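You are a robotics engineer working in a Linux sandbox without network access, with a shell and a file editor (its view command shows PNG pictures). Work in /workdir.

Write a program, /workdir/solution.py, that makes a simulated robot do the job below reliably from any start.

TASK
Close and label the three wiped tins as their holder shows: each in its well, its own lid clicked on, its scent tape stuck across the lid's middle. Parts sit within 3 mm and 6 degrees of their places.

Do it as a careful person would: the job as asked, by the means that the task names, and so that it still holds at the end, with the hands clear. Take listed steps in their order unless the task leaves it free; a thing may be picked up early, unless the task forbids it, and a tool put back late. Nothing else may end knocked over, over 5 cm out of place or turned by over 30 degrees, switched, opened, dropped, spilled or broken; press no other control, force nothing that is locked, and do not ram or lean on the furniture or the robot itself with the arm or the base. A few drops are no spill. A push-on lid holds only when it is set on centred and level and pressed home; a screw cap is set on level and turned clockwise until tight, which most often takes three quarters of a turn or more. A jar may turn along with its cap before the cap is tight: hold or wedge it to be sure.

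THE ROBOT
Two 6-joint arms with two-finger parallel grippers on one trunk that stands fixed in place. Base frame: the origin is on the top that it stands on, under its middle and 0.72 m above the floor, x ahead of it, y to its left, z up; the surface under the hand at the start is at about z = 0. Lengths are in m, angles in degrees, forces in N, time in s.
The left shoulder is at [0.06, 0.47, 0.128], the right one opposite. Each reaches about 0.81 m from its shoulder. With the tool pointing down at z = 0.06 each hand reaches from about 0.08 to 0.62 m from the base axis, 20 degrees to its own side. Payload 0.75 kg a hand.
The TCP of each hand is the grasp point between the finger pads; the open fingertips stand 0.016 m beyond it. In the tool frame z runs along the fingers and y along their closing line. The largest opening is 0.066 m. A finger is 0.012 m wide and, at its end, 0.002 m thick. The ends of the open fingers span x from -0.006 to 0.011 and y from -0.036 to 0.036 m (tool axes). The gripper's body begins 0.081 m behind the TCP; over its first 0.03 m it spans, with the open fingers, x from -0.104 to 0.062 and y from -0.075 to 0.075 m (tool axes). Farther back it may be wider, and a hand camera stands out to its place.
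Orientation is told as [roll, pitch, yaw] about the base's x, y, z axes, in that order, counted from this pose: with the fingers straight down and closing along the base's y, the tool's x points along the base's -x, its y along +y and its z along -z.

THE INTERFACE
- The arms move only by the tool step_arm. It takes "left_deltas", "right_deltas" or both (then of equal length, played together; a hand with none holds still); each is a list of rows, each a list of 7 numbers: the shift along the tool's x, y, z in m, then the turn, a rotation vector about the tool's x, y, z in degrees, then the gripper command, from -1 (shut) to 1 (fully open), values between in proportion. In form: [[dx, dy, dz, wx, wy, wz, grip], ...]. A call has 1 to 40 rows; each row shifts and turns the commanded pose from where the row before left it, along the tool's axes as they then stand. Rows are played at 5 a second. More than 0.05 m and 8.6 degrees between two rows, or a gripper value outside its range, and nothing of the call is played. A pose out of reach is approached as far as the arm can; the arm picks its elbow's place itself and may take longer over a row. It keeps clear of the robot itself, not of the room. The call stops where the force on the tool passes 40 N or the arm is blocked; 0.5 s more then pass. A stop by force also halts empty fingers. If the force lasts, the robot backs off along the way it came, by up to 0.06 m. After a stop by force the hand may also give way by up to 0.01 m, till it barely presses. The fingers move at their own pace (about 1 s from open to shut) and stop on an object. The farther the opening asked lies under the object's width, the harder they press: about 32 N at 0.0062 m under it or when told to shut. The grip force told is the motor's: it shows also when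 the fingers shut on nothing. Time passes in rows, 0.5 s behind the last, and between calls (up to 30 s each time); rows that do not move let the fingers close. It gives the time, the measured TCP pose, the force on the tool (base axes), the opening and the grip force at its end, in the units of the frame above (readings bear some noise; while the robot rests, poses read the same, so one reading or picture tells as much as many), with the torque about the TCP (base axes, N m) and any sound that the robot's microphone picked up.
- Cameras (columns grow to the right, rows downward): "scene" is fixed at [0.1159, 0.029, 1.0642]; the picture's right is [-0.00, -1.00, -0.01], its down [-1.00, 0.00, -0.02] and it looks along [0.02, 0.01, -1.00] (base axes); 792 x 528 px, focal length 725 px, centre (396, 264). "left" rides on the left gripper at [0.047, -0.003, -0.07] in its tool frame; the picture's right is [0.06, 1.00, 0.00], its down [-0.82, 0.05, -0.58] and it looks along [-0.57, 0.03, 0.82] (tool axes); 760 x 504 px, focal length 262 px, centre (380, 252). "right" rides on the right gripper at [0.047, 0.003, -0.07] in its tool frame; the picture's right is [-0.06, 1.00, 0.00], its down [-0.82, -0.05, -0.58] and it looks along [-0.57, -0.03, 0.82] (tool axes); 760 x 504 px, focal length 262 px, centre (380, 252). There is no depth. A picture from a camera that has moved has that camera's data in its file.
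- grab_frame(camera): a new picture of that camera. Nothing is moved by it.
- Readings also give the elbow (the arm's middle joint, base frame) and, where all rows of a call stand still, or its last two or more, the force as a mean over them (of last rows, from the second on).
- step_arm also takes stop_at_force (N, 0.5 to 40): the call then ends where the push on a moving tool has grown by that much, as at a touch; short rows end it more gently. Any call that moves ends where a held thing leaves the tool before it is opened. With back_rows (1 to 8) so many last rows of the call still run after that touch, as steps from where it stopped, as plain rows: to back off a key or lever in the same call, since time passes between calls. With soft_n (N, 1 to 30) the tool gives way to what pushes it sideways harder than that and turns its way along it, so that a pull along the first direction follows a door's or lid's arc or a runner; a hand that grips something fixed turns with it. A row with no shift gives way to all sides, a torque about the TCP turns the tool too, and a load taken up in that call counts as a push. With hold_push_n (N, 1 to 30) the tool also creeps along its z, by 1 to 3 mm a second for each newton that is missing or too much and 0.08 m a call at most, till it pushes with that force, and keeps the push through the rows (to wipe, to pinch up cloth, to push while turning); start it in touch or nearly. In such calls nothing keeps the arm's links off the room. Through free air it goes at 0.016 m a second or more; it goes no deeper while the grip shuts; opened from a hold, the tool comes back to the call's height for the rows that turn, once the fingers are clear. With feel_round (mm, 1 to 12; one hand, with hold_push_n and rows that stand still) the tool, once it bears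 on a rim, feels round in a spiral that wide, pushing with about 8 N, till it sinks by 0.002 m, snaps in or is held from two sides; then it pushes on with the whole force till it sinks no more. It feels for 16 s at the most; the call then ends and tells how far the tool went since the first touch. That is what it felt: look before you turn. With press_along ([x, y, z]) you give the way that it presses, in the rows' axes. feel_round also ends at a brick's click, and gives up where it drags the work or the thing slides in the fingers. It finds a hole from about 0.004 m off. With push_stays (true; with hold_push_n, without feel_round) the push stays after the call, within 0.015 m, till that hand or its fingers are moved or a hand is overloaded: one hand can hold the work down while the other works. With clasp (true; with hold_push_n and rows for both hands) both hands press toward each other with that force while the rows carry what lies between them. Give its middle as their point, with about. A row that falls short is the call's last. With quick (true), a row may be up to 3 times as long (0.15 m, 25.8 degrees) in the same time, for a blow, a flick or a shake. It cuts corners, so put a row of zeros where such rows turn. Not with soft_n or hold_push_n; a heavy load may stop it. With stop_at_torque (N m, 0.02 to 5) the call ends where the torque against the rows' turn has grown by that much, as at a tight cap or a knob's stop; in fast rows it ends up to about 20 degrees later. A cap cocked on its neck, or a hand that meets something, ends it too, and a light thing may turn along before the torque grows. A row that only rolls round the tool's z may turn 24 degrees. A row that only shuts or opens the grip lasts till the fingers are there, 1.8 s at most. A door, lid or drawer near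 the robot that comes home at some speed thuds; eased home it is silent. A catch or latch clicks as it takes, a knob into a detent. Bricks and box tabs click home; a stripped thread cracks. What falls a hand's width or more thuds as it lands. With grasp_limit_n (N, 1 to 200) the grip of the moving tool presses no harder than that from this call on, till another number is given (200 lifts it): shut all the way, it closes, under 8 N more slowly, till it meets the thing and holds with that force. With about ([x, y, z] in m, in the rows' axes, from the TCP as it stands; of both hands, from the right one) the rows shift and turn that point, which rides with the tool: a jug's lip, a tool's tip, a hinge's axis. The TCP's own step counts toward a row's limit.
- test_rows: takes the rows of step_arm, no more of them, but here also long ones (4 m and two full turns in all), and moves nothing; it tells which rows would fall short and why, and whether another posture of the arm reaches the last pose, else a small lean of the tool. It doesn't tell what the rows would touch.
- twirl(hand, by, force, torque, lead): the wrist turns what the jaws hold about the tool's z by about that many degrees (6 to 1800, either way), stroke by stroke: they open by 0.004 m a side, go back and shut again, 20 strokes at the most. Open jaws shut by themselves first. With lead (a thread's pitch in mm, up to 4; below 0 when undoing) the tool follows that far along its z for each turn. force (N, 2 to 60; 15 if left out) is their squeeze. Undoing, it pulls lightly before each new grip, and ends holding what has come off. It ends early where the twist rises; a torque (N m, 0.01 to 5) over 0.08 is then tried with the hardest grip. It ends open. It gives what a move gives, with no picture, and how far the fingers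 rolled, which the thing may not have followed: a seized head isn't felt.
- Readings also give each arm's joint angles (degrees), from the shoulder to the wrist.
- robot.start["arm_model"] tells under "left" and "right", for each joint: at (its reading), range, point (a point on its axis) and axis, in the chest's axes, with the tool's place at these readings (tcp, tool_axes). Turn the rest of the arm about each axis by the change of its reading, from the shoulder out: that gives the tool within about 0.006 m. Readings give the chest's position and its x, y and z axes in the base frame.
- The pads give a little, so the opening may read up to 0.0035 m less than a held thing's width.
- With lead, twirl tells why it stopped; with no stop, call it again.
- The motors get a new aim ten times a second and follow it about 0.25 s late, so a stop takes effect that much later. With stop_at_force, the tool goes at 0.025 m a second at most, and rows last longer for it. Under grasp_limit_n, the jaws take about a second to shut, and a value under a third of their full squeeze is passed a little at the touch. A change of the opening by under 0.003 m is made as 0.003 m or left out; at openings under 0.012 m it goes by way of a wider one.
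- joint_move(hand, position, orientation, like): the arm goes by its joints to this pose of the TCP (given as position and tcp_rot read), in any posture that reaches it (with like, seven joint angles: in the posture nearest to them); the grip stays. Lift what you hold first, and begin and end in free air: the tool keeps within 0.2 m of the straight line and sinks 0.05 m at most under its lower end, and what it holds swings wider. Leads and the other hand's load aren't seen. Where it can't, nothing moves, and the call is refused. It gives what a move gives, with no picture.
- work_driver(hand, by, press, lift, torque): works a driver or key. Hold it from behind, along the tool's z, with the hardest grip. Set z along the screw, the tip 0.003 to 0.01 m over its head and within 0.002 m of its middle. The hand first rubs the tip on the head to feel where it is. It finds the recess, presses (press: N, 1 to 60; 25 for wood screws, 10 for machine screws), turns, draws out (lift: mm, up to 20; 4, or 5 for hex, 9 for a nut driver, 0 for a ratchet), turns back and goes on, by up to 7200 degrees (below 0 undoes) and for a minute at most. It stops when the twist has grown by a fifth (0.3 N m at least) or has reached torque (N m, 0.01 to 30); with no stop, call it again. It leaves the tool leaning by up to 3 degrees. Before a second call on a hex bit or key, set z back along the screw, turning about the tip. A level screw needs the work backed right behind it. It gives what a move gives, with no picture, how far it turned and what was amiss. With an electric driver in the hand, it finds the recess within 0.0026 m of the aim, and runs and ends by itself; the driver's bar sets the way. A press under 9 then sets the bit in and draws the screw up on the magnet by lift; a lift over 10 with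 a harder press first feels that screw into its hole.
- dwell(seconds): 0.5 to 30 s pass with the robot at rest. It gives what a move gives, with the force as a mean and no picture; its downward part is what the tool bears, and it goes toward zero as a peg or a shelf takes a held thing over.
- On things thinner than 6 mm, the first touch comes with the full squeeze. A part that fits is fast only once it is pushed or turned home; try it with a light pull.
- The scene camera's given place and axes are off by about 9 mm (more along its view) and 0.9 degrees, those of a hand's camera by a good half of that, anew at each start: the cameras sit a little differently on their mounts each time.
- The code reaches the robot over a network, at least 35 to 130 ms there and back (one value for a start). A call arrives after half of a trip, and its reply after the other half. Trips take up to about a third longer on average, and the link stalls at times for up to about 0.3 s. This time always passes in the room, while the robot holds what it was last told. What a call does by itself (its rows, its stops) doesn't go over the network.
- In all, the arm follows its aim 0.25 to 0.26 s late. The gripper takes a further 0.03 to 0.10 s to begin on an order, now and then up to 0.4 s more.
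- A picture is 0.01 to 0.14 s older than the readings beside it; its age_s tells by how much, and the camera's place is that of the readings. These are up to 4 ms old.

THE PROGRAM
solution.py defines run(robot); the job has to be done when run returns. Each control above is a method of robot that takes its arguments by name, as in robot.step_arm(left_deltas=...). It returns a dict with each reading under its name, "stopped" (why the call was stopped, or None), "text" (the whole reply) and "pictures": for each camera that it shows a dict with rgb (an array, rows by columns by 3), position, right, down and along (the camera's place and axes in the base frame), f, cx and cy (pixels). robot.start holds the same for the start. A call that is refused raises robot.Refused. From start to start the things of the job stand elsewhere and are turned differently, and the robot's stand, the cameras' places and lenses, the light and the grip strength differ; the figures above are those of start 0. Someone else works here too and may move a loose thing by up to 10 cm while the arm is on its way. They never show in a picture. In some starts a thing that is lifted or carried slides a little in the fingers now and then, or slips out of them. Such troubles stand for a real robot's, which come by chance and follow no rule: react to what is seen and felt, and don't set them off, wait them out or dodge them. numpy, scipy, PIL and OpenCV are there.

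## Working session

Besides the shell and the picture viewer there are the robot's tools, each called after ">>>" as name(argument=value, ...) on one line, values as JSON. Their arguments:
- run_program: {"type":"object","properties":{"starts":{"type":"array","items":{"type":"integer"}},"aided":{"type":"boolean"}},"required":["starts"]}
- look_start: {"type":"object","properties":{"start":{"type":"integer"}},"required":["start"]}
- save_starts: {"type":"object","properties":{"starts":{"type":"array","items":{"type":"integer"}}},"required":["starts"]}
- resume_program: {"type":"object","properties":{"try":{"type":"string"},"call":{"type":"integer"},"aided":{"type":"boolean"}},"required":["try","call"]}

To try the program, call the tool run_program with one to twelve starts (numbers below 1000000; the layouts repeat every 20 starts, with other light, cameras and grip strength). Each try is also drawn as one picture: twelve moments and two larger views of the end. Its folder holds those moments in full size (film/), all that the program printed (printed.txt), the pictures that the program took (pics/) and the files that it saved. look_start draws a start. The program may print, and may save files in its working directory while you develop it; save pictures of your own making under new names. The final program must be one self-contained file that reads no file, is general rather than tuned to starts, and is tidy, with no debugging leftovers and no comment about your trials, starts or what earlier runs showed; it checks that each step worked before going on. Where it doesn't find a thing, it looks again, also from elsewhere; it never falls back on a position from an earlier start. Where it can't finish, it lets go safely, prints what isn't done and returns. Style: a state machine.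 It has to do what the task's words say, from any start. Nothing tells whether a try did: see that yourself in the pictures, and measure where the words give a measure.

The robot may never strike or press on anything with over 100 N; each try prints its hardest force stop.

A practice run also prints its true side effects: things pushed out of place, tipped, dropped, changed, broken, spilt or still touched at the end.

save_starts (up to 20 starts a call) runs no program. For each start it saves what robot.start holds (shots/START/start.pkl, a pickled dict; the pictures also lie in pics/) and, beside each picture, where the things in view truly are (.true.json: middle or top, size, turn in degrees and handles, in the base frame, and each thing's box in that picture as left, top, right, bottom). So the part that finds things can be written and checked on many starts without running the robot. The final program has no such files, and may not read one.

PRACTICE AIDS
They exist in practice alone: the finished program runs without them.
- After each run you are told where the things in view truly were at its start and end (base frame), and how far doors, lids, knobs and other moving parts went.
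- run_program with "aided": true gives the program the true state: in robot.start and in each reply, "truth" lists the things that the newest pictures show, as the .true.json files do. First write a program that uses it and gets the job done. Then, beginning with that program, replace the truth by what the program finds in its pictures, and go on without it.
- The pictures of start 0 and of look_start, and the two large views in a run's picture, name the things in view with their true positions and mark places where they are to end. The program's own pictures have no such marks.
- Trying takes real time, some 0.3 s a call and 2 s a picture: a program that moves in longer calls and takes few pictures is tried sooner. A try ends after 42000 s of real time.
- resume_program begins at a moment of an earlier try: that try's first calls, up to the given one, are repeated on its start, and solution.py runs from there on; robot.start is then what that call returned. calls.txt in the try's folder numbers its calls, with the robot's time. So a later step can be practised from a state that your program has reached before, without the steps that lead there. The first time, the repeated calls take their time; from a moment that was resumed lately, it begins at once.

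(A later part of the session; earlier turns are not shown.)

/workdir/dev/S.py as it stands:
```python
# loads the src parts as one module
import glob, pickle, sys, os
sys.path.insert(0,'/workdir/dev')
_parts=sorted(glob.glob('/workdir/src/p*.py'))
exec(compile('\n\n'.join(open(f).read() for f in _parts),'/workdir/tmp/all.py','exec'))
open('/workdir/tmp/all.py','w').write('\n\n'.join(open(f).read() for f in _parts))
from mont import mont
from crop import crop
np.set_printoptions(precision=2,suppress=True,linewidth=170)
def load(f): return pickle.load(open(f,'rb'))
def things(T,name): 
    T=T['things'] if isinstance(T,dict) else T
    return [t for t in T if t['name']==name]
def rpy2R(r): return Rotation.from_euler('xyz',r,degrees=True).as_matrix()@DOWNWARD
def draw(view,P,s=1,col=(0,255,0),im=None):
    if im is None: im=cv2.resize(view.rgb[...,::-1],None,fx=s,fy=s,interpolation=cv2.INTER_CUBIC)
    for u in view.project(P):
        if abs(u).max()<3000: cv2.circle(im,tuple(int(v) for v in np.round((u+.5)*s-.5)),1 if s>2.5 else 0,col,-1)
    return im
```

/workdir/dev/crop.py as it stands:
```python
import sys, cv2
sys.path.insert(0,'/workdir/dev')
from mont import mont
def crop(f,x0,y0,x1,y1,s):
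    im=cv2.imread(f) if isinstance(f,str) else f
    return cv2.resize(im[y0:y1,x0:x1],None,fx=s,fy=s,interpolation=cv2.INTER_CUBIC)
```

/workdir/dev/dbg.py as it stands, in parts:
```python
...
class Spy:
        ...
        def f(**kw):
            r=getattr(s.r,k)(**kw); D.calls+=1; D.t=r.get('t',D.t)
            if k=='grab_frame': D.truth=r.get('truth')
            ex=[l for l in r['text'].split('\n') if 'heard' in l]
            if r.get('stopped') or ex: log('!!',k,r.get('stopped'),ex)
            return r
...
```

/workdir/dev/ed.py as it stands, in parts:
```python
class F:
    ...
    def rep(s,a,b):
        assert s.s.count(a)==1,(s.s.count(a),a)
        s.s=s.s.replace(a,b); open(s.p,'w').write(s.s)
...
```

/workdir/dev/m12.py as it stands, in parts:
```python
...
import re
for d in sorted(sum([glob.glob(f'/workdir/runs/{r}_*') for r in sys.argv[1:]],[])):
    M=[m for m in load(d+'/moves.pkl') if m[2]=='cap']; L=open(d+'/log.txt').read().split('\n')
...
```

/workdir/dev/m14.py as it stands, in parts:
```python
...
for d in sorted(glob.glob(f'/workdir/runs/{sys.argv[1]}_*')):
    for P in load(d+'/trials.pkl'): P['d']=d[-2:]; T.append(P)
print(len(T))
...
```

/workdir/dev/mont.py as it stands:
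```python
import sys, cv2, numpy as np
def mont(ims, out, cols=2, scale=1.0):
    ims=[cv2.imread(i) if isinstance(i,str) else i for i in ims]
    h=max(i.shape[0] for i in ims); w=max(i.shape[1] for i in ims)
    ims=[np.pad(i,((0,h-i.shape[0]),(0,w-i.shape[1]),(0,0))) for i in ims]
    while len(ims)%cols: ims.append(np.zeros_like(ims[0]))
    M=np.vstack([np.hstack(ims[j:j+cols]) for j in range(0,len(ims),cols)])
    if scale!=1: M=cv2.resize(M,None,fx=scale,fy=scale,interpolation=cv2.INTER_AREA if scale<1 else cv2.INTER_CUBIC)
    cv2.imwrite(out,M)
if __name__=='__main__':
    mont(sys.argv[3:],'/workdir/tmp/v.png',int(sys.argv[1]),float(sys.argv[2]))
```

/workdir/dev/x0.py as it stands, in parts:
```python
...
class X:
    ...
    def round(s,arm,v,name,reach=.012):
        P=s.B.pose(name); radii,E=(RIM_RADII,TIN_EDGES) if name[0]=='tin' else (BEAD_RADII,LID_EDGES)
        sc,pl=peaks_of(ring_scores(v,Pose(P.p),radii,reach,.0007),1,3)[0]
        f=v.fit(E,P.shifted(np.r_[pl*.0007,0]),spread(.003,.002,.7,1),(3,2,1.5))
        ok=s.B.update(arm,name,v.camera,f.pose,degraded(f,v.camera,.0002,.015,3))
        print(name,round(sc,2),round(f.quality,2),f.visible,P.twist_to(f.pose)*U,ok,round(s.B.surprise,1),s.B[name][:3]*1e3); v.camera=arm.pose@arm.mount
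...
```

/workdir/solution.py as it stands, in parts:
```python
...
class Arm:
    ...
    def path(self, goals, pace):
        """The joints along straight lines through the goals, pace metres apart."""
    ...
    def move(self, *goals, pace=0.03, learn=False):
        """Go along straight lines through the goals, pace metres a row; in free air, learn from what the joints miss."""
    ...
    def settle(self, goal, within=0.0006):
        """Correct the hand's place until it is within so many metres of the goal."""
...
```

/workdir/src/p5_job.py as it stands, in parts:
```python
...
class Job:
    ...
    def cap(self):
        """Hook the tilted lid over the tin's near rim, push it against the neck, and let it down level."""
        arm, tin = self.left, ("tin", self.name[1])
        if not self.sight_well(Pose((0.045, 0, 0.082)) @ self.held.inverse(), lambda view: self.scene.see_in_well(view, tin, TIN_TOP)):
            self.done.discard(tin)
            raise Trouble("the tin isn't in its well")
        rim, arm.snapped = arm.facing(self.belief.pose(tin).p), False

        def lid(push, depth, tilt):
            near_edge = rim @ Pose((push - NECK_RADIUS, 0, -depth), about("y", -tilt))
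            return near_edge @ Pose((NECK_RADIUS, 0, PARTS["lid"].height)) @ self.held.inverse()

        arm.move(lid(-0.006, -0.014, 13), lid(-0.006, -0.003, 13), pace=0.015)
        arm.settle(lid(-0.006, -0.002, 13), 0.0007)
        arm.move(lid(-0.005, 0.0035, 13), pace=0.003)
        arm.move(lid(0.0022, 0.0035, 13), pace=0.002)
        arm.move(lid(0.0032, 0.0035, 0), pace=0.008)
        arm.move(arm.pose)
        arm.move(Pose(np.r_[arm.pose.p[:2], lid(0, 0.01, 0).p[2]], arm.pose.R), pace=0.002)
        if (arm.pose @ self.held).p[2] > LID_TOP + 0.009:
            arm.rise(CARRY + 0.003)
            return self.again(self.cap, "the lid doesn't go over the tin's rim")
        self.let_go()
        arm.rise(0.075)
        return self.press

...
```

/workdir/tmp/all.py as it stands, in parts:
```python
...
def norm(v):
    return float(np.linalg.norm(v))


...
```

```bash
cd /workdir && cat src/p2_vision.py
```

```text
# ---------------------------------------------------------------- edge models

class Edges:
    """Points on a thing's edges with their tangents; sign is +1 where the left side is the brighter, 0 if unknown."""

    def __init__(self, points, tangents, sign=0):
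        self.points, self.tangents = points, tangents
        self.sign = np.zeros(len(points)) + sign

    def __add__(self, other):
        return Edges(np.vstack([self.points, other.points]), np.vstack([self.tangents, other.tangents]),
                     np.r_[self.sign, other.sign])

    def __getitem__(self, keep):
        return Edges(self.points[keep], self.tangents[keep], self.sign[keep])

    def placed(self, pose):
        return Edges(pose(self.points), self.tangents @ pose.R.T, self.sign)

    def tolerance(self, pixel_size):
        """How many pixels a point that was found may lie off the model."""
        return 0.8

    def find(self, view, pose, reach):
        """For each point the best step in the picture across it: pixel, normal, whether found, whether in view."""
        pixels, along, normal = view.outline(self.placed(pose))
        offsets = np.arange(-reach - 1, reach + 1.01, 0.5)
        slope = view.slopes(pixels[:, None] + normal[:, None] * offsets[None, :, None], along)
        strength = np.linalg.norm(slope, axis=2) * (self.sign[:, None] * slope.sum(2) >= 0)
        offset, score = best_peak(strength, offsets[1:-1], reach)
        visible = view.sees(pose(self.points))
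        return pixels + normal * offset[:, None], normal, visible & (score > 0.12), visible


class Ring(Edges):
    """A narrow round band that is full of edges and has smooth ground on both sides: a tin's rim, a lid's groove."""

    def __init__(self, inner, outer):
        middle = circle((inner + outer) / 2, 90)
        super().__init__(middle.points, middle.tangents)
        self.radius, self.half = (inner + outer) / 2, (outer - inner) / 2

    def tolerance(self, pixel_size):
        return max(0.9, 0.6 * self.half / pixel_size)

    def find(self, view, pose, reach):
        _, along, normal = view.outline(self.placed(pose))
        pixel = view.pixel_size(pose.p)
        half = round(2 * self.half / pixel + 2.5)
        kernel = np.r_[np.full(6, -0.6 / 6), np.full(2 * half + 1, 1 / (2 * half + 1)), np.full(4, -0.4 / 4), 0, 0]
        steps = np.arange(-round(2 * reach) - half - 7, round(2 * reach) + half + 8) / 2
        across = view.project(pose(self.points[:, None] * (1 + steps * pixel / self.radius)[None, :, None]))
        power = np.square(view.slopes(across, along)).sum(2)
        busy = power / (power + max(6 * np.median(power[:, :6]), 0.01))
        response = cv2.filter2D(busy, -1, kernel[None].astype(np.float32))[:, half + 6:-half - 6]
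        offset, score = best_peak(response, steps[half + 7:-half - 7], 1.5 * reach)
        visible = view.sees(pose(self.points))
        target = view.project(pose(self.points * (1 + offset * pixel / self.radius)[:, None]))
        return target, normal, visible & (score > 0.15), visible


def best_peak(strength, offsets, reach):
    """For each row the place of its best peak, with a liking for those near the middle, and its height."""
    peaks = (strength[:, 1:-1] >= strength[:, :-2]) & (strength[:, 1:-1] > strength[:, 2:])
    score = peaks * strength[:, 1:-1] * np.exp(-0.5 * (offsets[1:-1] / reach) ** 2)
    best, each = score.argmax(1) + 1, np.arange(len(strength))
    before, top, after = (strength[each, best + k] for k in (-1, 0, 1))
    return offsets[best] + 0.25 * (before - after) / np.minimum(before - 2 * top + after, -1e-6), score.max(1)


def line(a, b, count, sign=0):
    a, b = np.array(a, float), np.array(b, float)
    share = (np.arange(count)[:, None] + 0.5) / count
    return Edges(a + (b - a) * share, np.tile((b - a) / norm(b - a), (count, 1)), sign)


def circle(radius, count, centre=(0, 0, 0)):
    angle = np.arange(count) * 2 * np.pi / count
    cos, sin = np.cos(angle), np.sin(angle)
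    return Edges(np.c_[cos, sin, 0 * cos] * radius + centre, np.c_[-sin, cos, 0 * cos])


def rectangle(x0, x1, y0, y1, along, across, sign):
    return (line((x0, y0, 0), (x1, y0, 0), along, sign) + line((x1, y0, 0), (x1, y1, 0), across, sign)
            + line((x1, y1, 0), (x0, y1, 0), along, sign) + line((x0, y1, 0), (x0, y0, 0), across, sign))


def holder_edges():
    x, y = HOLDER_HALF
    edges = rectangle(-LEGEND_X, LEGEND_X, *LEGEND_Y, 60, 14, 1) + line((x, y, 0), (-x, y, 0), 60)
    edges += line((x, -0.02, 0), (x, y, 0), 24) + line((-x, y, 0), (-x, -0.02, 0), 24)
    for well in WELL_X:
        edges += circle(WELL_RADIUS, 56, (well, WELL_Y, 0))
    return edges


def finger_corners(side, width):
    """A finger's two tip corners in the tool frame, and the ways its outer and inner edges run back from them."""
    y = side * (width / 2 + 0.0001)
    return (np.array([0.0084, y, 0.016]), np.array([-0.002, y, 0.016]),
            np.array([0.178, side * 0.517, -1]), np.array([-0.353, side * 0.097, -1]))


def finger_edges(side, width):
    a, b, outer, inner = finger_corners(side, width)
    return (line(a + outer * 0.028, a + outer * 0.002, 30, -side) + line(a + (b - a) * 0.12, b + (a - b) * 0.12, 14, -side)
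            + line(b + inner * 0.002, b + inner * 0.045, 30, -side))


def bent_tape(slope, height):
    """Side view of a tape that is held by one third and rests on its far end: its ends and creases, from the held end on.

    The held third has this slope and ends at this height; the origin is where the tape's middle will lie.
    """
    angles = np.radians(slope - np.outer(np.linspace(0, slope, 200), [0, 1, 1.53])).clip(0)
    angles = angles[np.argmin(abs(np.sin(angles[:, 1:]).sum(1) * TAPE_LENGTH / 3 - height))]
    steps = np.c_[-np.cos(angles), 0 * angles, np.sin(angles)] * TAPE_LENGTH / 3
    return np.cumsum(np.vstack([(TAPE_LENGTH / 2, 0, 0), steps[::-1]]), 0)[::-1]


def bent_tape_edges(profile):
    side = np.array([0, TAPE_WIDTH / 2, 0])
    edges = line(profile[3] - side, profile[3] + side, 20, 1)
    for a, b in (profile[1:3], profile[2:4]):
        edges += line(a - side, b - side, 14, 1) + line(b + side, a + side, 14, 1)
    return edges


HOLDER_EDGES = holder_edges()
TAPE_EDGES = rectangle(-TAPE_LENGTH / 2, TAPE_LENGTH / 2, -TAPE_WIDTH / 2, TAPE_WIDTH / 2, 32, 16, 1)

Part = collections.namedtuple("Part", "ring radius height grip_depth")
PARTS = {"tin": Part(Ring(0.0264, 0.0272), 0.028, 0.038, 0.021), "lid": Part(Ring(0.0229, 0.025), 0.029, 0.012, 0.009)}


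# ---------------------------------------------------------------- pictures

class Fit:
    """A fitted pose, the information matrix of its twist, and how many of the edge points in view agree with it."""

    def __init__(self, pose, information, agreeing, visible):
        self.pose, self.information, self.agreeing, self.visible = pose, information, agreeing, visible
        self.quality = agreeing / max(visible, 1)


def sample(image, pixels, interpolation=cv2.INTER_LINEAR):
    pixels = np.clip(pixels, -99, 9999).astype(np.float32)
    return cv2.remap(image, pixels[..., 0], pixels[..., 1], interpolation)


class View:
    """A picture, its camera's pose, and a mask of the pixels that are free of the robot and of things in front."""

    def __init__(self, picture):
        self.rgb = np.ascontiguousarray(picture["rgb"], np.uint8)
        self.image = cv2.GaussianBlur(np.sqrt(self.rgb.astype(np.float32) + 4), (0, 0), 0.7)
        self.camera = Pose(picture["position"], orthonormal([picture[k] for k in ("right", "down", "along")]))
        self.focal, self.centre = picture["f"], np.array([picture["cx"], picture["cy"]]) - 0.5
        self.free = np.pad(np.ones(np.subtract(self.rgb.shape[:2], 8), np.uint8), 4)

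    def project(self, points):
        local = (np.asarray(points) - self.camera.p) @ self.camera.R
        return local[..., :2] / np.maximum(local[..., 2:], 1e-3) * self.focal + self.centre

    def pixel_size(self, point):
        return float((point - self.camera.p) @ self.camera.R[:, 2]) / self.focal

    def hide(self, points, margin=3):
        hull = cv2.convexHull(np.clip(self.project(points), -9999, 9999).astype(np.int32))
        cv2.fillConvexPoly(self.free, hull, 0)
        cv2.polylines(self.free, [hull], True, 0, 2 * margin + 1)

    def sees(self, points):
        return sample(self.free, self.project(points)[None], cv2.INTER_NEAREST)[0] > 0

    def plan(self, pose, half_x, half_y, step):
        """The picture as it falls on the pose's xy plane (columns along x, rows along y), and where that is valid."""
        x, y = (np.arange(-round(half / step), round(half / step) + 1) * step for half in (half_x, half_y))
        pixels = self.project(pose(np.stack(np.broadcast_arrays(x[None], y[:, None], 0.0), -1)))
        magnified = self.focal * step / norm(pose.p - self.camera.p)
        rgb = cv2.GaussianBlur(self.rgb, (0, 0), 0.4 * magnified) if magnified > 1.5 else self.rgb
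        return sample(rgb, pixels).astype(np.float32), sample(self.free, pixels, cv2.INTER_NEAREST)

    def outline(self, edges):
        """The edge points' pixels, with the directions along the edge and to its left."""
        pixels = self.project(edges.points)
        along = self.project(edges.points + edges.tangents * 1e-4) - pixels
        along /= np.linalg.norm(along, axis=1, keepdims=True) + 1e-12
        return pixels, along, np.c_[along[:, 1], -along[:, 0]]

    def slopes(self, across, along):
        """The picture's slope on lines of pixels that cross an edge, half a pixel apart."""
        profile = sum(sample(self.image, across + k * along[:, None], cv2.INTER_CUBIC) for k in (-1, 0, 1)) / 3
        return profile[:, 2:] - profile[:, :-2]

    def fit(self, edges, pose, sigma, reaches, prior=None):
        """Move the pose until the edges lie on the picture's; sigma is how far each twist part may leave the prior."""
        prior, stiffness = prior or pose, np.diag(1 / np.square(sigma))
        for reach in reaches:
            target, normal, found, visible = edges.find(self, pose, reach)
            if found.sum() < 12:
                return Fit(pose, np.zeros((6, 6)), 0, visible.sum())
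            target, normal, local_points = target[found], normal[found], edges.points[found]
            for round_ in range(4):
                points = pose(local_points)
                error = ((self.project(points) - target) * normal).sum(1)
                local = (points - self.camera.p) @ self.camera.R
                gradient = np.c_[normal, -(normal * local[:, :2]).sum(1) / local[:, 2]] * self.focal / local[:, 2:]
                gradient = gradient @ self.camera.R.T
                J = np.c_[gradient, np.cross(points - pose.p, gradient)]
                scale = max(reach / (2 + 1.5 * round_), 0.5)
                weight = 1 / (scale ** 2 + error ** 2) / 8      # neighbouring points err alike
                information = J.T @ (J * weight[:, None])
                pull = J.T @ (weight * error) + stiffness @ prior.twist_to(pose)
                pose = pose.twisted(-np.linalg.solve(information + stiffness, pull))
        agreeing = np.exp(-(error / edges.tolerance(self.pixel_size(pose.p))) ** 2).sum()
        return Fit(pose, information, float(agreeing), visible.sum())


def spread(shift, height, tilt, yaw):
    return np.array([shift, shift, height, np.radians(tilt), np.radians(tilt), np.radians(yaw)])


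def correlate(image, valid, template):
    """Normalised correlation of a template with the valid part of an image, for each place of the template's middle."""
    def total(a, b):
        return cv2.filter2D(a, -1, b, borderType=cv2.BORDER_CONSTANT)

    valid, ones = valid.astype(np.float32), np.ones(template.shape[:2], np.float32)
    count = np.maximum(total(valid, ones), 1)
    product = image_power = template_power = 0
    for a, b in zip(cv2.split(image), cv2.split(template)):
        a = (a - a.mean()) * valid
        sum_a, sum_b = total(a, ones), total(valid, b)
        product += total(a, b) - sum_a * sum_b / count
        image_power += total(a * a, ones) - sum_a ** 2 / count
        template_power += total(valid, b * b) - sum_b ** 2 / count
    return product / np.sqrt(np.maximum(image_power, 1e-2) * np.maximum(template_power, 1e-2)) * (count / ones.size) ** 0.3


def peaks_of(score, count, apart):
    """The best local maxima of a score map: value, and column and row from the map's middle."""
    rows, columns = np.nonzero(score >= cv2.dilate(score, np.ones((2 * apart + 1, 2 * apart + 1))))
    order = np.argsort(-score[rows, columns])[:count]
    middle = (np.array(score.shape[::-1]) - 1) / 2
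    return [(float(score[rows[i], columns[i]]), np.array([columns[i], rows[i]]) - middle) for i in order]


def shade_and_warmth(rgb):
    """Two channels that tell the things apart under any light: log brightness, and red against blue."""
    log = np.log(rgb + 12)
    return np.dstack([log.mean(2), log[..., 0] - log[..., 2]]).astype(np.float32)


def paint(half_x, half_y, step, ground, patches):
    """A plan view in shade and warmth: a ground, and patches given as a test on x and y with their colour."""
    x, y = np.meshgrid(*(np.arange(-round(half / step), round(half / step) + 1) * step for half in (half_x, half_y)))
    rgb = np.zeros(x.shape + (3,), np.float32) + ground
    for inside, colour in patches:
        rgb[inside(x, y)] = colour
    return shade_and_warmth(rgb)


WOOD, DARK_WOOD, PAPER, WRITING, LINER = (175, 120, 70), (95, 65, 50), (195, 185, 180), (150, 142, 138), (105, 108, 108)


def legend_template(step):
    """The holder's paper strip, which stays in view when tins stand in the wells."""
    return paint(HOLDER_HALF[0] + 0.012, 0.023, step, WOOD, [
        (lambda x, y: (abs(x) < HOLDER_HALF[0]) & (y + DOT_Y > -HOLDER_HALF[1]), DARK_WOOD),
        (lambda x, y: (abs(x) < LEGEND_X) & (abs(y) < LEGEND_Y[1] - DOT_Y), PAPER)])


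def tape_template(step):
    """A tape that sticks out over the block's edge."""
    return paint(0.034, 0.019, step, WOOD, [
        (lambda x, y: x > -0.003, LINER),
        (lambda x, y: (abs(x) < TAPE_LENGTH / 2) & (abs(y) < TAPE_WIDTH / 2), PAPER),
        (lambda x, y: (abs(x) < 0.015) & (abs(y) < 0.005), WRITING)])


def search_plan(view, template, guess, reach, yaws, step, count=1):
    """Poses near the guess at which the template best matches the picture's plan view, best first, with their scores."""
    template = cv2.GaussianBlur(template, (0, 0), 1.0)
    half_y, half_x = np.array(template.shape[:2]) * step / 2
    found = []
    for yaw in yaws:
        frame = guess @ flat(0, 0, 0, yaw)
        rgb, valid = view.plan(frame, half_x + reach, half_y + reach, step)
        score = correlate(cv2.GaussianBlur(shade_and_warmth(rgb), (0, 0), 1.0), cv2.erode(valid, np.ones((3, 3))), template)
        rows, columns = np.array(template.shape[:2]) // 2
        for value, place in peaks_of(score[rows:-rows, columns:-columns], count, 4):
            found.append((value, frame @ Pose((*place * step, 0))))
    return best_apart(found, count, 0.02)


def best_apart(found, count, apart):
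    """The best of these scores and poses, without those that lie near a better one."""
    kept = []
    for score, pose in sorted(found, key=lambda item: -item[0]):
        if len(kept) < count and all(norm((pose.p - other.p)[:2]) > apart for _, other in kept):
            kept.append((score, pose))
    return kept


def calibrate_mount(pictures, tcp, width):
    """The hand camera's true pose in the tool frame, from the open fingers' outline; None if they aren't made out.

    The brightest value of each pixel over several pictures sets the black fingers off from any ground.
    """
    view = View(dict(pictures[-1], rgb=np.max([picture["rgb"] for picture in pictures], 0)))
    view.camera = tcp.inverse() @ view.camera
    edges = finger_edges(-1, width) + finger_edges(1, width)
    level = cv2.GaussianBlur(np.log(view.rgb.max(2).astype(np.float32) + 15), (0, 0), 1.5)
    shifts = np.stack(np.meshgrid(*[np.arange(-48, 49, 2)] * 2), -1).reshape(-1, 1, 2)
    guesses = []
    for depth in np.arange(-0.016, 0.0161, 0.002):
        pixels, _, normal = view.outline(edges.placed(Pose(-depth * view.camera.R[:, 2])))
        step = 3 * normal * edges.sign[:, None]
        contrast = sample(level, pixels + step + shifts) - sample(level, pixels - step + shifts)
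        score = np.minimum(contrast, 0.7).sum(1)
        across = shifts[score.argmax(), 0] * (0.085 + depth) / view.focal
        guesses.append((score.max(), Pose(view.camera.R @ np.r_[across, -depth])))
    fits = [view.fit(edges, guess, spread(0.01, 0.01, 0.4, 0.4), (6, 4, 3, 2), Pose())
            for _, guess in sorted(guesses, key=lambda item: -item[0])[:4]]
    best = max(fits, key=lambda fit: fit.agreeing)
    return best.pose.inverse() @ view.camera if best.quality > 0.8 else None


def finger_body(side, width):
    """Points whose hull holds a finger, as far as its own camera sees it."""
    a, b, outer, inner = finger_corners(side, width)
    thick = np.array([0, side * 0.002, 0])
    return np.array([a, b, a + thick, b + thick, a + outer * 0.06, b + inner * 0.095, b + inner * 0.095 + thick * 30])


def ring_scores(view, frame, ring, half, step):
    """For each place in the frame's plane, how well the picture's edges run round it as this ring's would."""
    border = round(0.032 / step)
    rgb, valid = view.plan(frame, half + border * step, half + border * step, step)
    valid = cv2.erode(valid, np.ones((3, 3))).astype(np.float32)
    smooth = cv2.GaussianBlur(np.sqrt(rgb + 4), (0, 0), 0.7)
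    gx, gy = cv2.Sobel(smooth, -1, 1, 0) / 8, cv2.Sobel(smooth, -1, 0, 1) / 8
    weight = valid / ((gx * gx + gy * gy).sum(2) + 0.02)
    x, y = np.meshgrid(*[np.arange(-border, border + 1) * step] * 2)
    radius, angle = np.hypot(x, y), np.arctan2(y, x)
    band = np.exp(-0.5 * (np.maximum(abs(radius - ring.radius) - ring.half, 0) / (0.7 * step)) ** 2)

    def total(image, kernel):
        return cv2.filter2D(image, -1, (kernel / band.sum()).astype(np.float32))[border:-border, border:-border]

    score = total((gx * gx - gy * gy).sum(2) * weight, band * np.cos(2 * angle))
    score += total((2 * gx * gy).sum(2) * weight, band * np.sin(2 * angle))
    return score / np.sqrt(np.maximum(total(valid, band), 0.3))


def fit_ring(view, ring, guess):
    """Fit a ring that is level, or else one that is tilted if that agrees clearly better."""
    level = view.fit(ring, guess, spread(0.003, 0.002, 0.7, 1), (4, 3, 2))
    tilted = view.fit(ring, level.pose, spread(0.003, 0.002, 10, 1), (4, 4, 3, 2), guess)
    return tilted if tilted.quality > level.quality + 0.1 else level


def cylinder(top, part):
    """Points round a tin or lid whose top has this pose."""
    rim = circle(part.radius, 24).points
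    return top(np.vstack([rim, rim - UP * part.height]))


def colour_at(views, pose, half):
    """The median shade and warmth of a square, over the views that see it."""
    plans = [view.plan(pose, half, half, half / 8) for view in views]
    seen = np.vstack([shade_and_warmth(rgb)[valid > 0] for rgb, valid in plans])
    return np.median(seen, 0) if len(seen) else np.full(2, 9.0)


def word_at(view, pose, half_x, half_y):
    """The writing on a patch of paper, brought to a standard size and strength, and its log width over height."""
    grey = view.plan(pose, half_x, half_y, 0.0003)[0].mean(2)
    ink = np.maximum(0.8 - grey / np.percentile(grey, 80), 1e-6)
    moments = cv2.moments(ink)
    middle = np.array([moments["m10"], moments["m01"]]) / moments["m00"]
    size = np.sqrt(np.array([moments["mu20"], moments["mu02"]]) / moments["m00"])
    grid = np.stack(np.meshgrid(np.linspace(-2, 2, 96), np.linspace(-2, 2, 32)), -1)
    ink = cv2.GaussianBlur(sample(ink, middle + grid * size), (0, 0), 2.0)
    return (ink - ink.mean()) / norm(ink - ink.mean()), np.log(size[0] / size[1])


def word_likeness(a, b):
    return float((a[0] * b[0]).sum()) - (a[1] - b[1]) ** 2


def degraded(fit, camera, shift, along, tilt):
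    """A fit's information, allowing for errors of the model: a shift, a share of the distance, and a tilt in degrees."""
    ray = np.r_[fit.pose.p - camera.p, 0, 0, 0] * along
    noise = np.diag(np.square(spread(shift, shift, tilt, 0.3 * tilt))) + np.outer(ray, ray)
    return np.linalg.solve(np.eye(6) + fit.information @ noise, fit.information)
```

```bash
cd /workdir/dev && cat > m15.py <<'EOF'
from S import *
T=[]
for r in sys.argv[1:]:
  for d in sorted(glob.glob(f'/workdir/runs/{r}_*')):
    prev=False
    for P in load(d+'/trials.pkl'):
        P['d']=d[-2:]; P['bad']=P['end'] is None or P['end'][0]['tilt']>1 or P['end'][0]['centre'][2]>.0465; P['prev']=prev; prev=P['bad']; T.append(P)
def c(f): 
    s=[P for P in T if f(P)]; return f"{sum(P['bad'] for P in s)}/{len(s)}"
print('after bad',c(lambda P:P['prev']),'after good',c(lambda P:not P['prev']))
for t in (13,17):
  for b in (0,1):
    print(t,b,[c(lambda P:P['tilt']==t and P['back']==b and (P['depth']>.0042)==dd and (P['push']>.002)==pp and not P['prev']) for dd in (0,1) for pp in (0,1)])
x=np.array([[P['push'],P['w2'][0],P['w3'][0],P['w4'][0],P['w5'][0],P['depth'],-P['w1'][2],-P['w3'][2],P['ez']] for P in T])*1e3
print(np.round(np.mean(x,0),2),np.round(np.std(x,0),2))
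print('w2-push',np.std(x[:,1]-x[:,0]),'w3-push',np.mean(x[:,2]-x[:,0]),np.std(x[:,2]-x[:,0]))
# true offsets at level
for lo,hi in ((-3,0),(0,1),(1,2),(2,3),(3,8)):
    s=[P for P in T if lo<=P['w3'][0]*1e3<hi and P['level'][1]]
    if s:
        o=np.array([np.subtract(P['level'][0]['centre'],P['level'][1]['centre']) for P in s])*1e3
        print(lo,hi,len(s),'off',np.round(np.linalg.norm(o[:,:2],axis=1).mean(),2),np.round(np.linalg.norm(o[:,:2],axis=1).max(),2),'dz',np.round(o[:,2].mean(),1),'tilt',np.round(np.mean([P['level'][0]['tilt'] for P in s]),1),'tin tilt',np.round(np.mean([P['level'][1]['tilt'] for P in s]),1))
EOF
python3 m15.py 034; python3 m14.py 034 | cut -c1-220
```

```text
after bad 11/23 after good 13/229
13 0 ['1/10', '1/8', '1/19', '2/21']
13 1 ['1/14', '2/17', '0/11', '0/16']
17 0 ['1/17', '2/22', '2/8', '0/12']
17 1 ['0/18', '0/14', '0/10', '0/12']
[ 2.18  1.67  2.31  1.64  2.    4.21  4.52  4.47 -0.27] [1.05 1.19 1.24 1.31 1.49 1.35 1.69 1.74 1.  ]
w2-push 0.8494408492684563 w3-push 0.13070267240919126 0.8201264966269756
-3 0 7 off 0.89 1.41 dz 19.9 tilt 1.3 tin tilt 0.3
0 1 29 off 0.55 2.24 dz 20.6 tilt 1.4 tin tilt 0.0
1 2 69 off 0.58 2.24 dz 20.4 tilt 1.6 tin tilt 0.1
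2 3 73 off 0.79 2.24 dz 20.9 tilt 2.5 tin tilt 0.4
3 8 74 off 1.2 5.1 dz 20.3 tilt 3.6 tin tilt 1.2
252
22 1 T 13 d 2.9 p 0.8 b 1 lat -0.4 ez +1.2 -4.5,-0.4,-2.7 | +1.0,+0.0,-2.7 | +2.0,+0.8,-2.9 | +1.8,-1.2,+2.1 | +3.0,+0.8,-5.3 | lvl 0 0 end (10, 0.049)
22 2 T 17 d 6.2 p 1.5 b 0 lat -0.9 ez -0.8 -6.4,-1.6,-3.8 | +2.5,-1.0,-1.6 | +4.7,+0.0,+0.0 | +4.8,+0.2,+0.3 | +7.0,-0.6,-5.0 | lvl 1 1 end (16, 0.05)
22 2 T 13 d 5.1 p 3.7 b 1 lat -0.2 ez -4.2 -4.9,+0.1,-3.0 | +4.8,-0.4,-4.2 | +5.5,-1.1,-2.4 | +1.6,+0.2,-3.7 | +2.8,-0.3,-6.5 | lvl 23 0 end (16, 0.05)
22 2 T 17 d 3.5 p 3.2 b 0 lat -0.7 ez -3.3 -6.0,-0.9,-3.9 | +3.5,-1.4,-2.0 | +4.4,-0.2,-2.0 | +4.4,-0.3,-2.0 | +4.9,-0.4,-4.4 | lvl 17 0 end (13, 0.05)
26 0 T 13 d 5.9 p 1.5 b 0 lat -0.0 ez -1.2 -5.8,-0.2,-6.5 | +1.8,-0.5,-5.1 | +2.7,+0.2,-6.4 | +2.6,+0.3,-6.4 | +3.2,+0.4,-7.9 | lvl 5 1 end (6, 0.047)
26 1 T 13 d 3.8 p 2.7 b 0 lat -0.5 ez +1.1 -5.1,-0.7,-4.3 | +3.1,-0.6,-3.4 | +3.1,-0.2,-4.4 | +3.4,-0.2,-3.6 | +4.1,-0.2,-5.1 | lvl 5 0 end (7, 0.049)
28 0 T 17 d 3.7 p 3.8 b 0 lat -0.3 ez -0.0 -7.4,-0.1,-5.4 | +3.8,-0.4,-5.7 | +5.1,-0.2,-5.2 | +5.3,-0.5,-5.1 | +5.4,-0.4,-7.8 | lvl 4 1 end (6, 0.047)
28 0 T 13 d 5.3 p 3.2 b 0 lat +0.6 ez -2.6 -5.6,+0.2,-5.8 | +3.5,+0.5,-6.0 | +4.3,+0.3,-5.8 | +4.0,-0.2,-5.7 | +4.1,-0.5,-8.9 | lvl 5 0 end (5, 0.047)
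28 0 T 17 d 2.3 p 0.8 b 0 lat +1.0 ez -0.2 -4.2,+1.4,-2.4 | +0.6,+1.7,-2.0 | +2.2,+1.0,-0.0 | +2.1,+1.7,+0.1 | +3.4,+1.4,-3.2 | lvl 2 2 end (15, 0.05)
28 0 T 17 d 2.6 p 1.6 b 1 lat -0.7 ez -4.1 -5.1,-1.7,-3.0 | +2.6,-0.5,-2.3 | +3.3,-2.0,-0.6 | +1.4,-0.9,-1.7 | +3.1,-0.8,-5.4 | lvl 6 1 end (10, 0.049)
28 1 T 13 d 4.4 p 2.9 b 0 lat +0.9 ez +0.5 -5.6,-0.3,-3.8 | +2.0,-0.2,-4.6 | +2.7,+0.1,-3.4 | +2.5,+0.0,-3.3 | +2.9,-0.4,-5.9 | lvl 3 1 end (7, 0.048)
28 1 T 13 d 2.9 p 3.4 b 1 lat -0.7 ez +0.6 -3.7,-0.8,-1.8 | +3.2,-0.5,-4.4 | +3.8,-0.0,-4.1 | +3.1,-1.0,-2.2 | +4.0,-0.5,-5.5 | lvl 7 1 end (10, 0.049)
29 0 T 13 d 5.1 p 3.8 b 0 lat +1.0 ez -1.6 -3.4,+1.4,-5.7 | +3.1,+1.1,-6.0 | +3.4,+1.5,-6.6 | +3.4,+2.1,-6.3 | +4.5,+1.9,-7.3 | lvl 5 0 end (5, 0.048)
29 0 T 17 d 2.3 p 3.9 b 0 lat +0.7 ez -1.4 -5.5,+0.1,-2.7 | +2.9,+0.7,-2.7 | +2.6,+0.9,-1.9 | +2.8,+1.1,-1.6 | +3.5,+0.7,-6.8 | lvl 1 0 end (11, 0.049)
29 2 T 17 d 6.4 p 1.6 b 0 lat -0.1 ez +0.9 -3.9,-1.2,-10.3 | +0.5,-0.5,-11.1 | +2.0,-0.6,-5.7 | +2.2,-0.6,-5.7 | +2.3,-0.5,-6.6 | lvl 11 1 end (10, 0.049)
30 1 T 13 d 2.1 p 2.1 b 1 lat +0.9 ez +0.8 -4.6,+0.9,-1.6 | +1.8,-0.2,-2.5 | +1.9,+0.9,-2.3 | +0.8,+1.1,-1.1 | +2.0,+0.9,-5.7 | lvl 6 0 end (7, 0.048)
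30 1 T 13 d 6.1 p 2.1 b 1 lat -0.0 ez -0.3 -5.0,+0.9,-4.3 | +0.2,-0.3,-6.7 | +2.5,+0.9,-5.8 | +1.5,-0.4,-6.3 | +2.6,-0.5,-6.7 | lvl 7 1 end (6, 0.048)
30 1 T 13 d 4.7 p 3.6 b 0 lat +0.2 ez -1.3 -6.3,+0.8,-4.2 | +1.8,+0.5,-5.2 | +3.1,+0.3,-4.8 | +2.7,+0.6,-4.2 | +2.7,+0.2,-6.9 | lvl 11 1 end (11, 0.049)
30 1 T 13 d 4.2 p 3.1 b 1 lat -0.3 ez -2.1 -4.0,-0.6,-4.7 | +3.0,-1.3,-5.0 | +3.7,-0.4,-4.7 | +1.0,+0.4,-4.2 | +2.0,-0.5,-7.2 | lvl 13 2 end (7, 0.049)
30 1 T 13 d 2.4 p 1.1 b 0 lat -0.3 ez -1.3 -2.9,-0.4,-2.1 | +2.3,+0.0,-3.1 | +2.5,-0.7,-3.5 | +2.7,+0.2,-3.2 | +5.2,-0.6,-6.7 | lvl 8 0 end (14, 0.05)
30 1 T 17 d 6.2 p 1.2 b 0 lat -0.8 ez -5.5 -4.1,-0.9,-4.9 | +1.1,-0.7,-6.9 | +2.1,-2.0,-0.6 | +2.1,-2.3,-0.7 | +3.8,-2.6,-4.1 | lvl 10 4 end (9, 0.049)
30 2 T 13 d 2.1 p 1.1 b 0 lat +0.6 ez -0.4 -4.8,-0.3,-1.5 | +1.4,+1.8,-1.9 | +1.6,-0.1,-1.8 | +1.6,+0.0,-1.8 | +2.9,+0.5,-6.7 | lvl 1 0 end (8, 0.049)
30 2 T 13 d 3.4 p 1.6 b 0 lat -0.4 ez -2.1 -4.2,-0.4,-3.4 | +2.2,-1.1,-3.1 | +2.0,-0.1,-2.5 | +1.7,+0.0,-2.6 | +2.3,+0.7,-5.8 | lvl 10 0 end (11, 0.049)
30 2 T 13 d 2.7 p 3.7 b 1 lat -0.8 ez -0.7 -4.3,-1.3,-2.2 | +3.5,-1.2,-2.8 | +4.8,-1.3,-2.5 | +2.2,-0.8,-1.2 | +2.1,-0.6,-5.3 | lvl 13 7 end (13, 0.05)
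tilt [10..15) 16/128 [15..20) 8/124
back [0..1) 16/125 [1..2) 8/127
depth [2..3) 9/65 [3..4) 4/53 [4..5) 3/50 [5..6) 4/54 [6..7) 4/30
push [0..1) 2/39 [1..1.5) 5/43 [1.5..2) 3/36 [2..2.5) 2/33 [2.5..3) 2/33 [3..3.5) 4/26 [3.5..4) 6/42
true depth w3 [-5..2) 10/38 [2..3) 2/27 [3..4) 4/41 [4..5) 2/47 [5..6) 5/49 [6..7) 1/31 [7..8) 0/16 [8..12) 0/3
push w3 [-3..0) 0/7 [0..1) 0/29 [1..2) 4/69 [2..3) 8/73 [3..4) 6/50 [4..8) 6/24
lat [0..0.5) 12/125 [0.5..1) 6/58 [1..1.5) 3/45 [1.5..4) 3/24
well [0..1) 7/84 [1..2) 10/84 [2..3) 7/84
ez -0.27166056708002034 1.0022415154616107
```

```bash
cd /workdir && cat > /tmp/ed1.py <<'EOF'
import sys; sys.path.insert(0,'/workdir/dev')
from ed import F
f=F('src/p5_job.py')
f.rep('''        arm.move(lid(-0.006, -0.014, 13), lid(-0.006, -0.003, 13), pace=0.015)
        arm.settle(lid(-0.006, -0.002, 13), 0.0007)
        arm.move(lid(-0.005, 0.0035, 13), pace=0.003)
        arm.move(lid(0.0022, 0.0035, 13), pace=0.002)
        arm.move(lid(0.0032, 0.0035, 0), pace=0.008)
        arm.move(arm.pose)
''','''        arm.move(lid(-0.006, -0.014, 17), lid(-0.006, -0.003, 17), pace=0.015)
        arm.settle(lid(-0.006, -0.002, 17), 0.0007)
        arm.move(lid(-0.005, 0.005, 17), pace=0.003)
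        arm.move(lid(0.0015, 0.005, 17), pace=0.002)
        arm.move(lid(0.0015, 0.005, 0), pace=0.008)
        arm.move(lid(0.0003, 0.005, 0), pace=0.002)
''')
EOF
python3 /tmp/ed1.py; cat dev/ed.py; cat dev/build.sh; dev/build.sh dev/dbg.py; grep -n "0.0015, 0.005" solution.py
```

```text
class F:
    def __init__(s,p): s.p='/workdir/'+p; s.s=open(s.p).read()
    def rep(s,a,b):
        assert s.s.count(a)==1,(s.s.count(a),a)
        s.s=s.s.replace(a,b); open(s.p,'w').write(s.s)
    def between(s,a,b,new):
        i=s.s.index(a); j=s.s.index(b,i+1) if b else len(s.s); s.s=s.s[:i]+new+s.s[j:]; open(s.p,'w').write(s.s)
#!/bin/sh
# build.sh [experiment files...]
cd /workdir
python3 - "$@" <<'PY'
import glob,sys
open('solution.py','w').write('\n\n'.join(open(f).read() for f in sorted(glob.glob('src/p*.py'))+sys.argv[1:]))
PY
python3 -m py_compile solution.py
1247:        arm.move(lid(0.0015, 0.005, 17), pace=0.002)
1248:        arm.move(lid(0.0015, 0.005, 0), pace=0.008)
```

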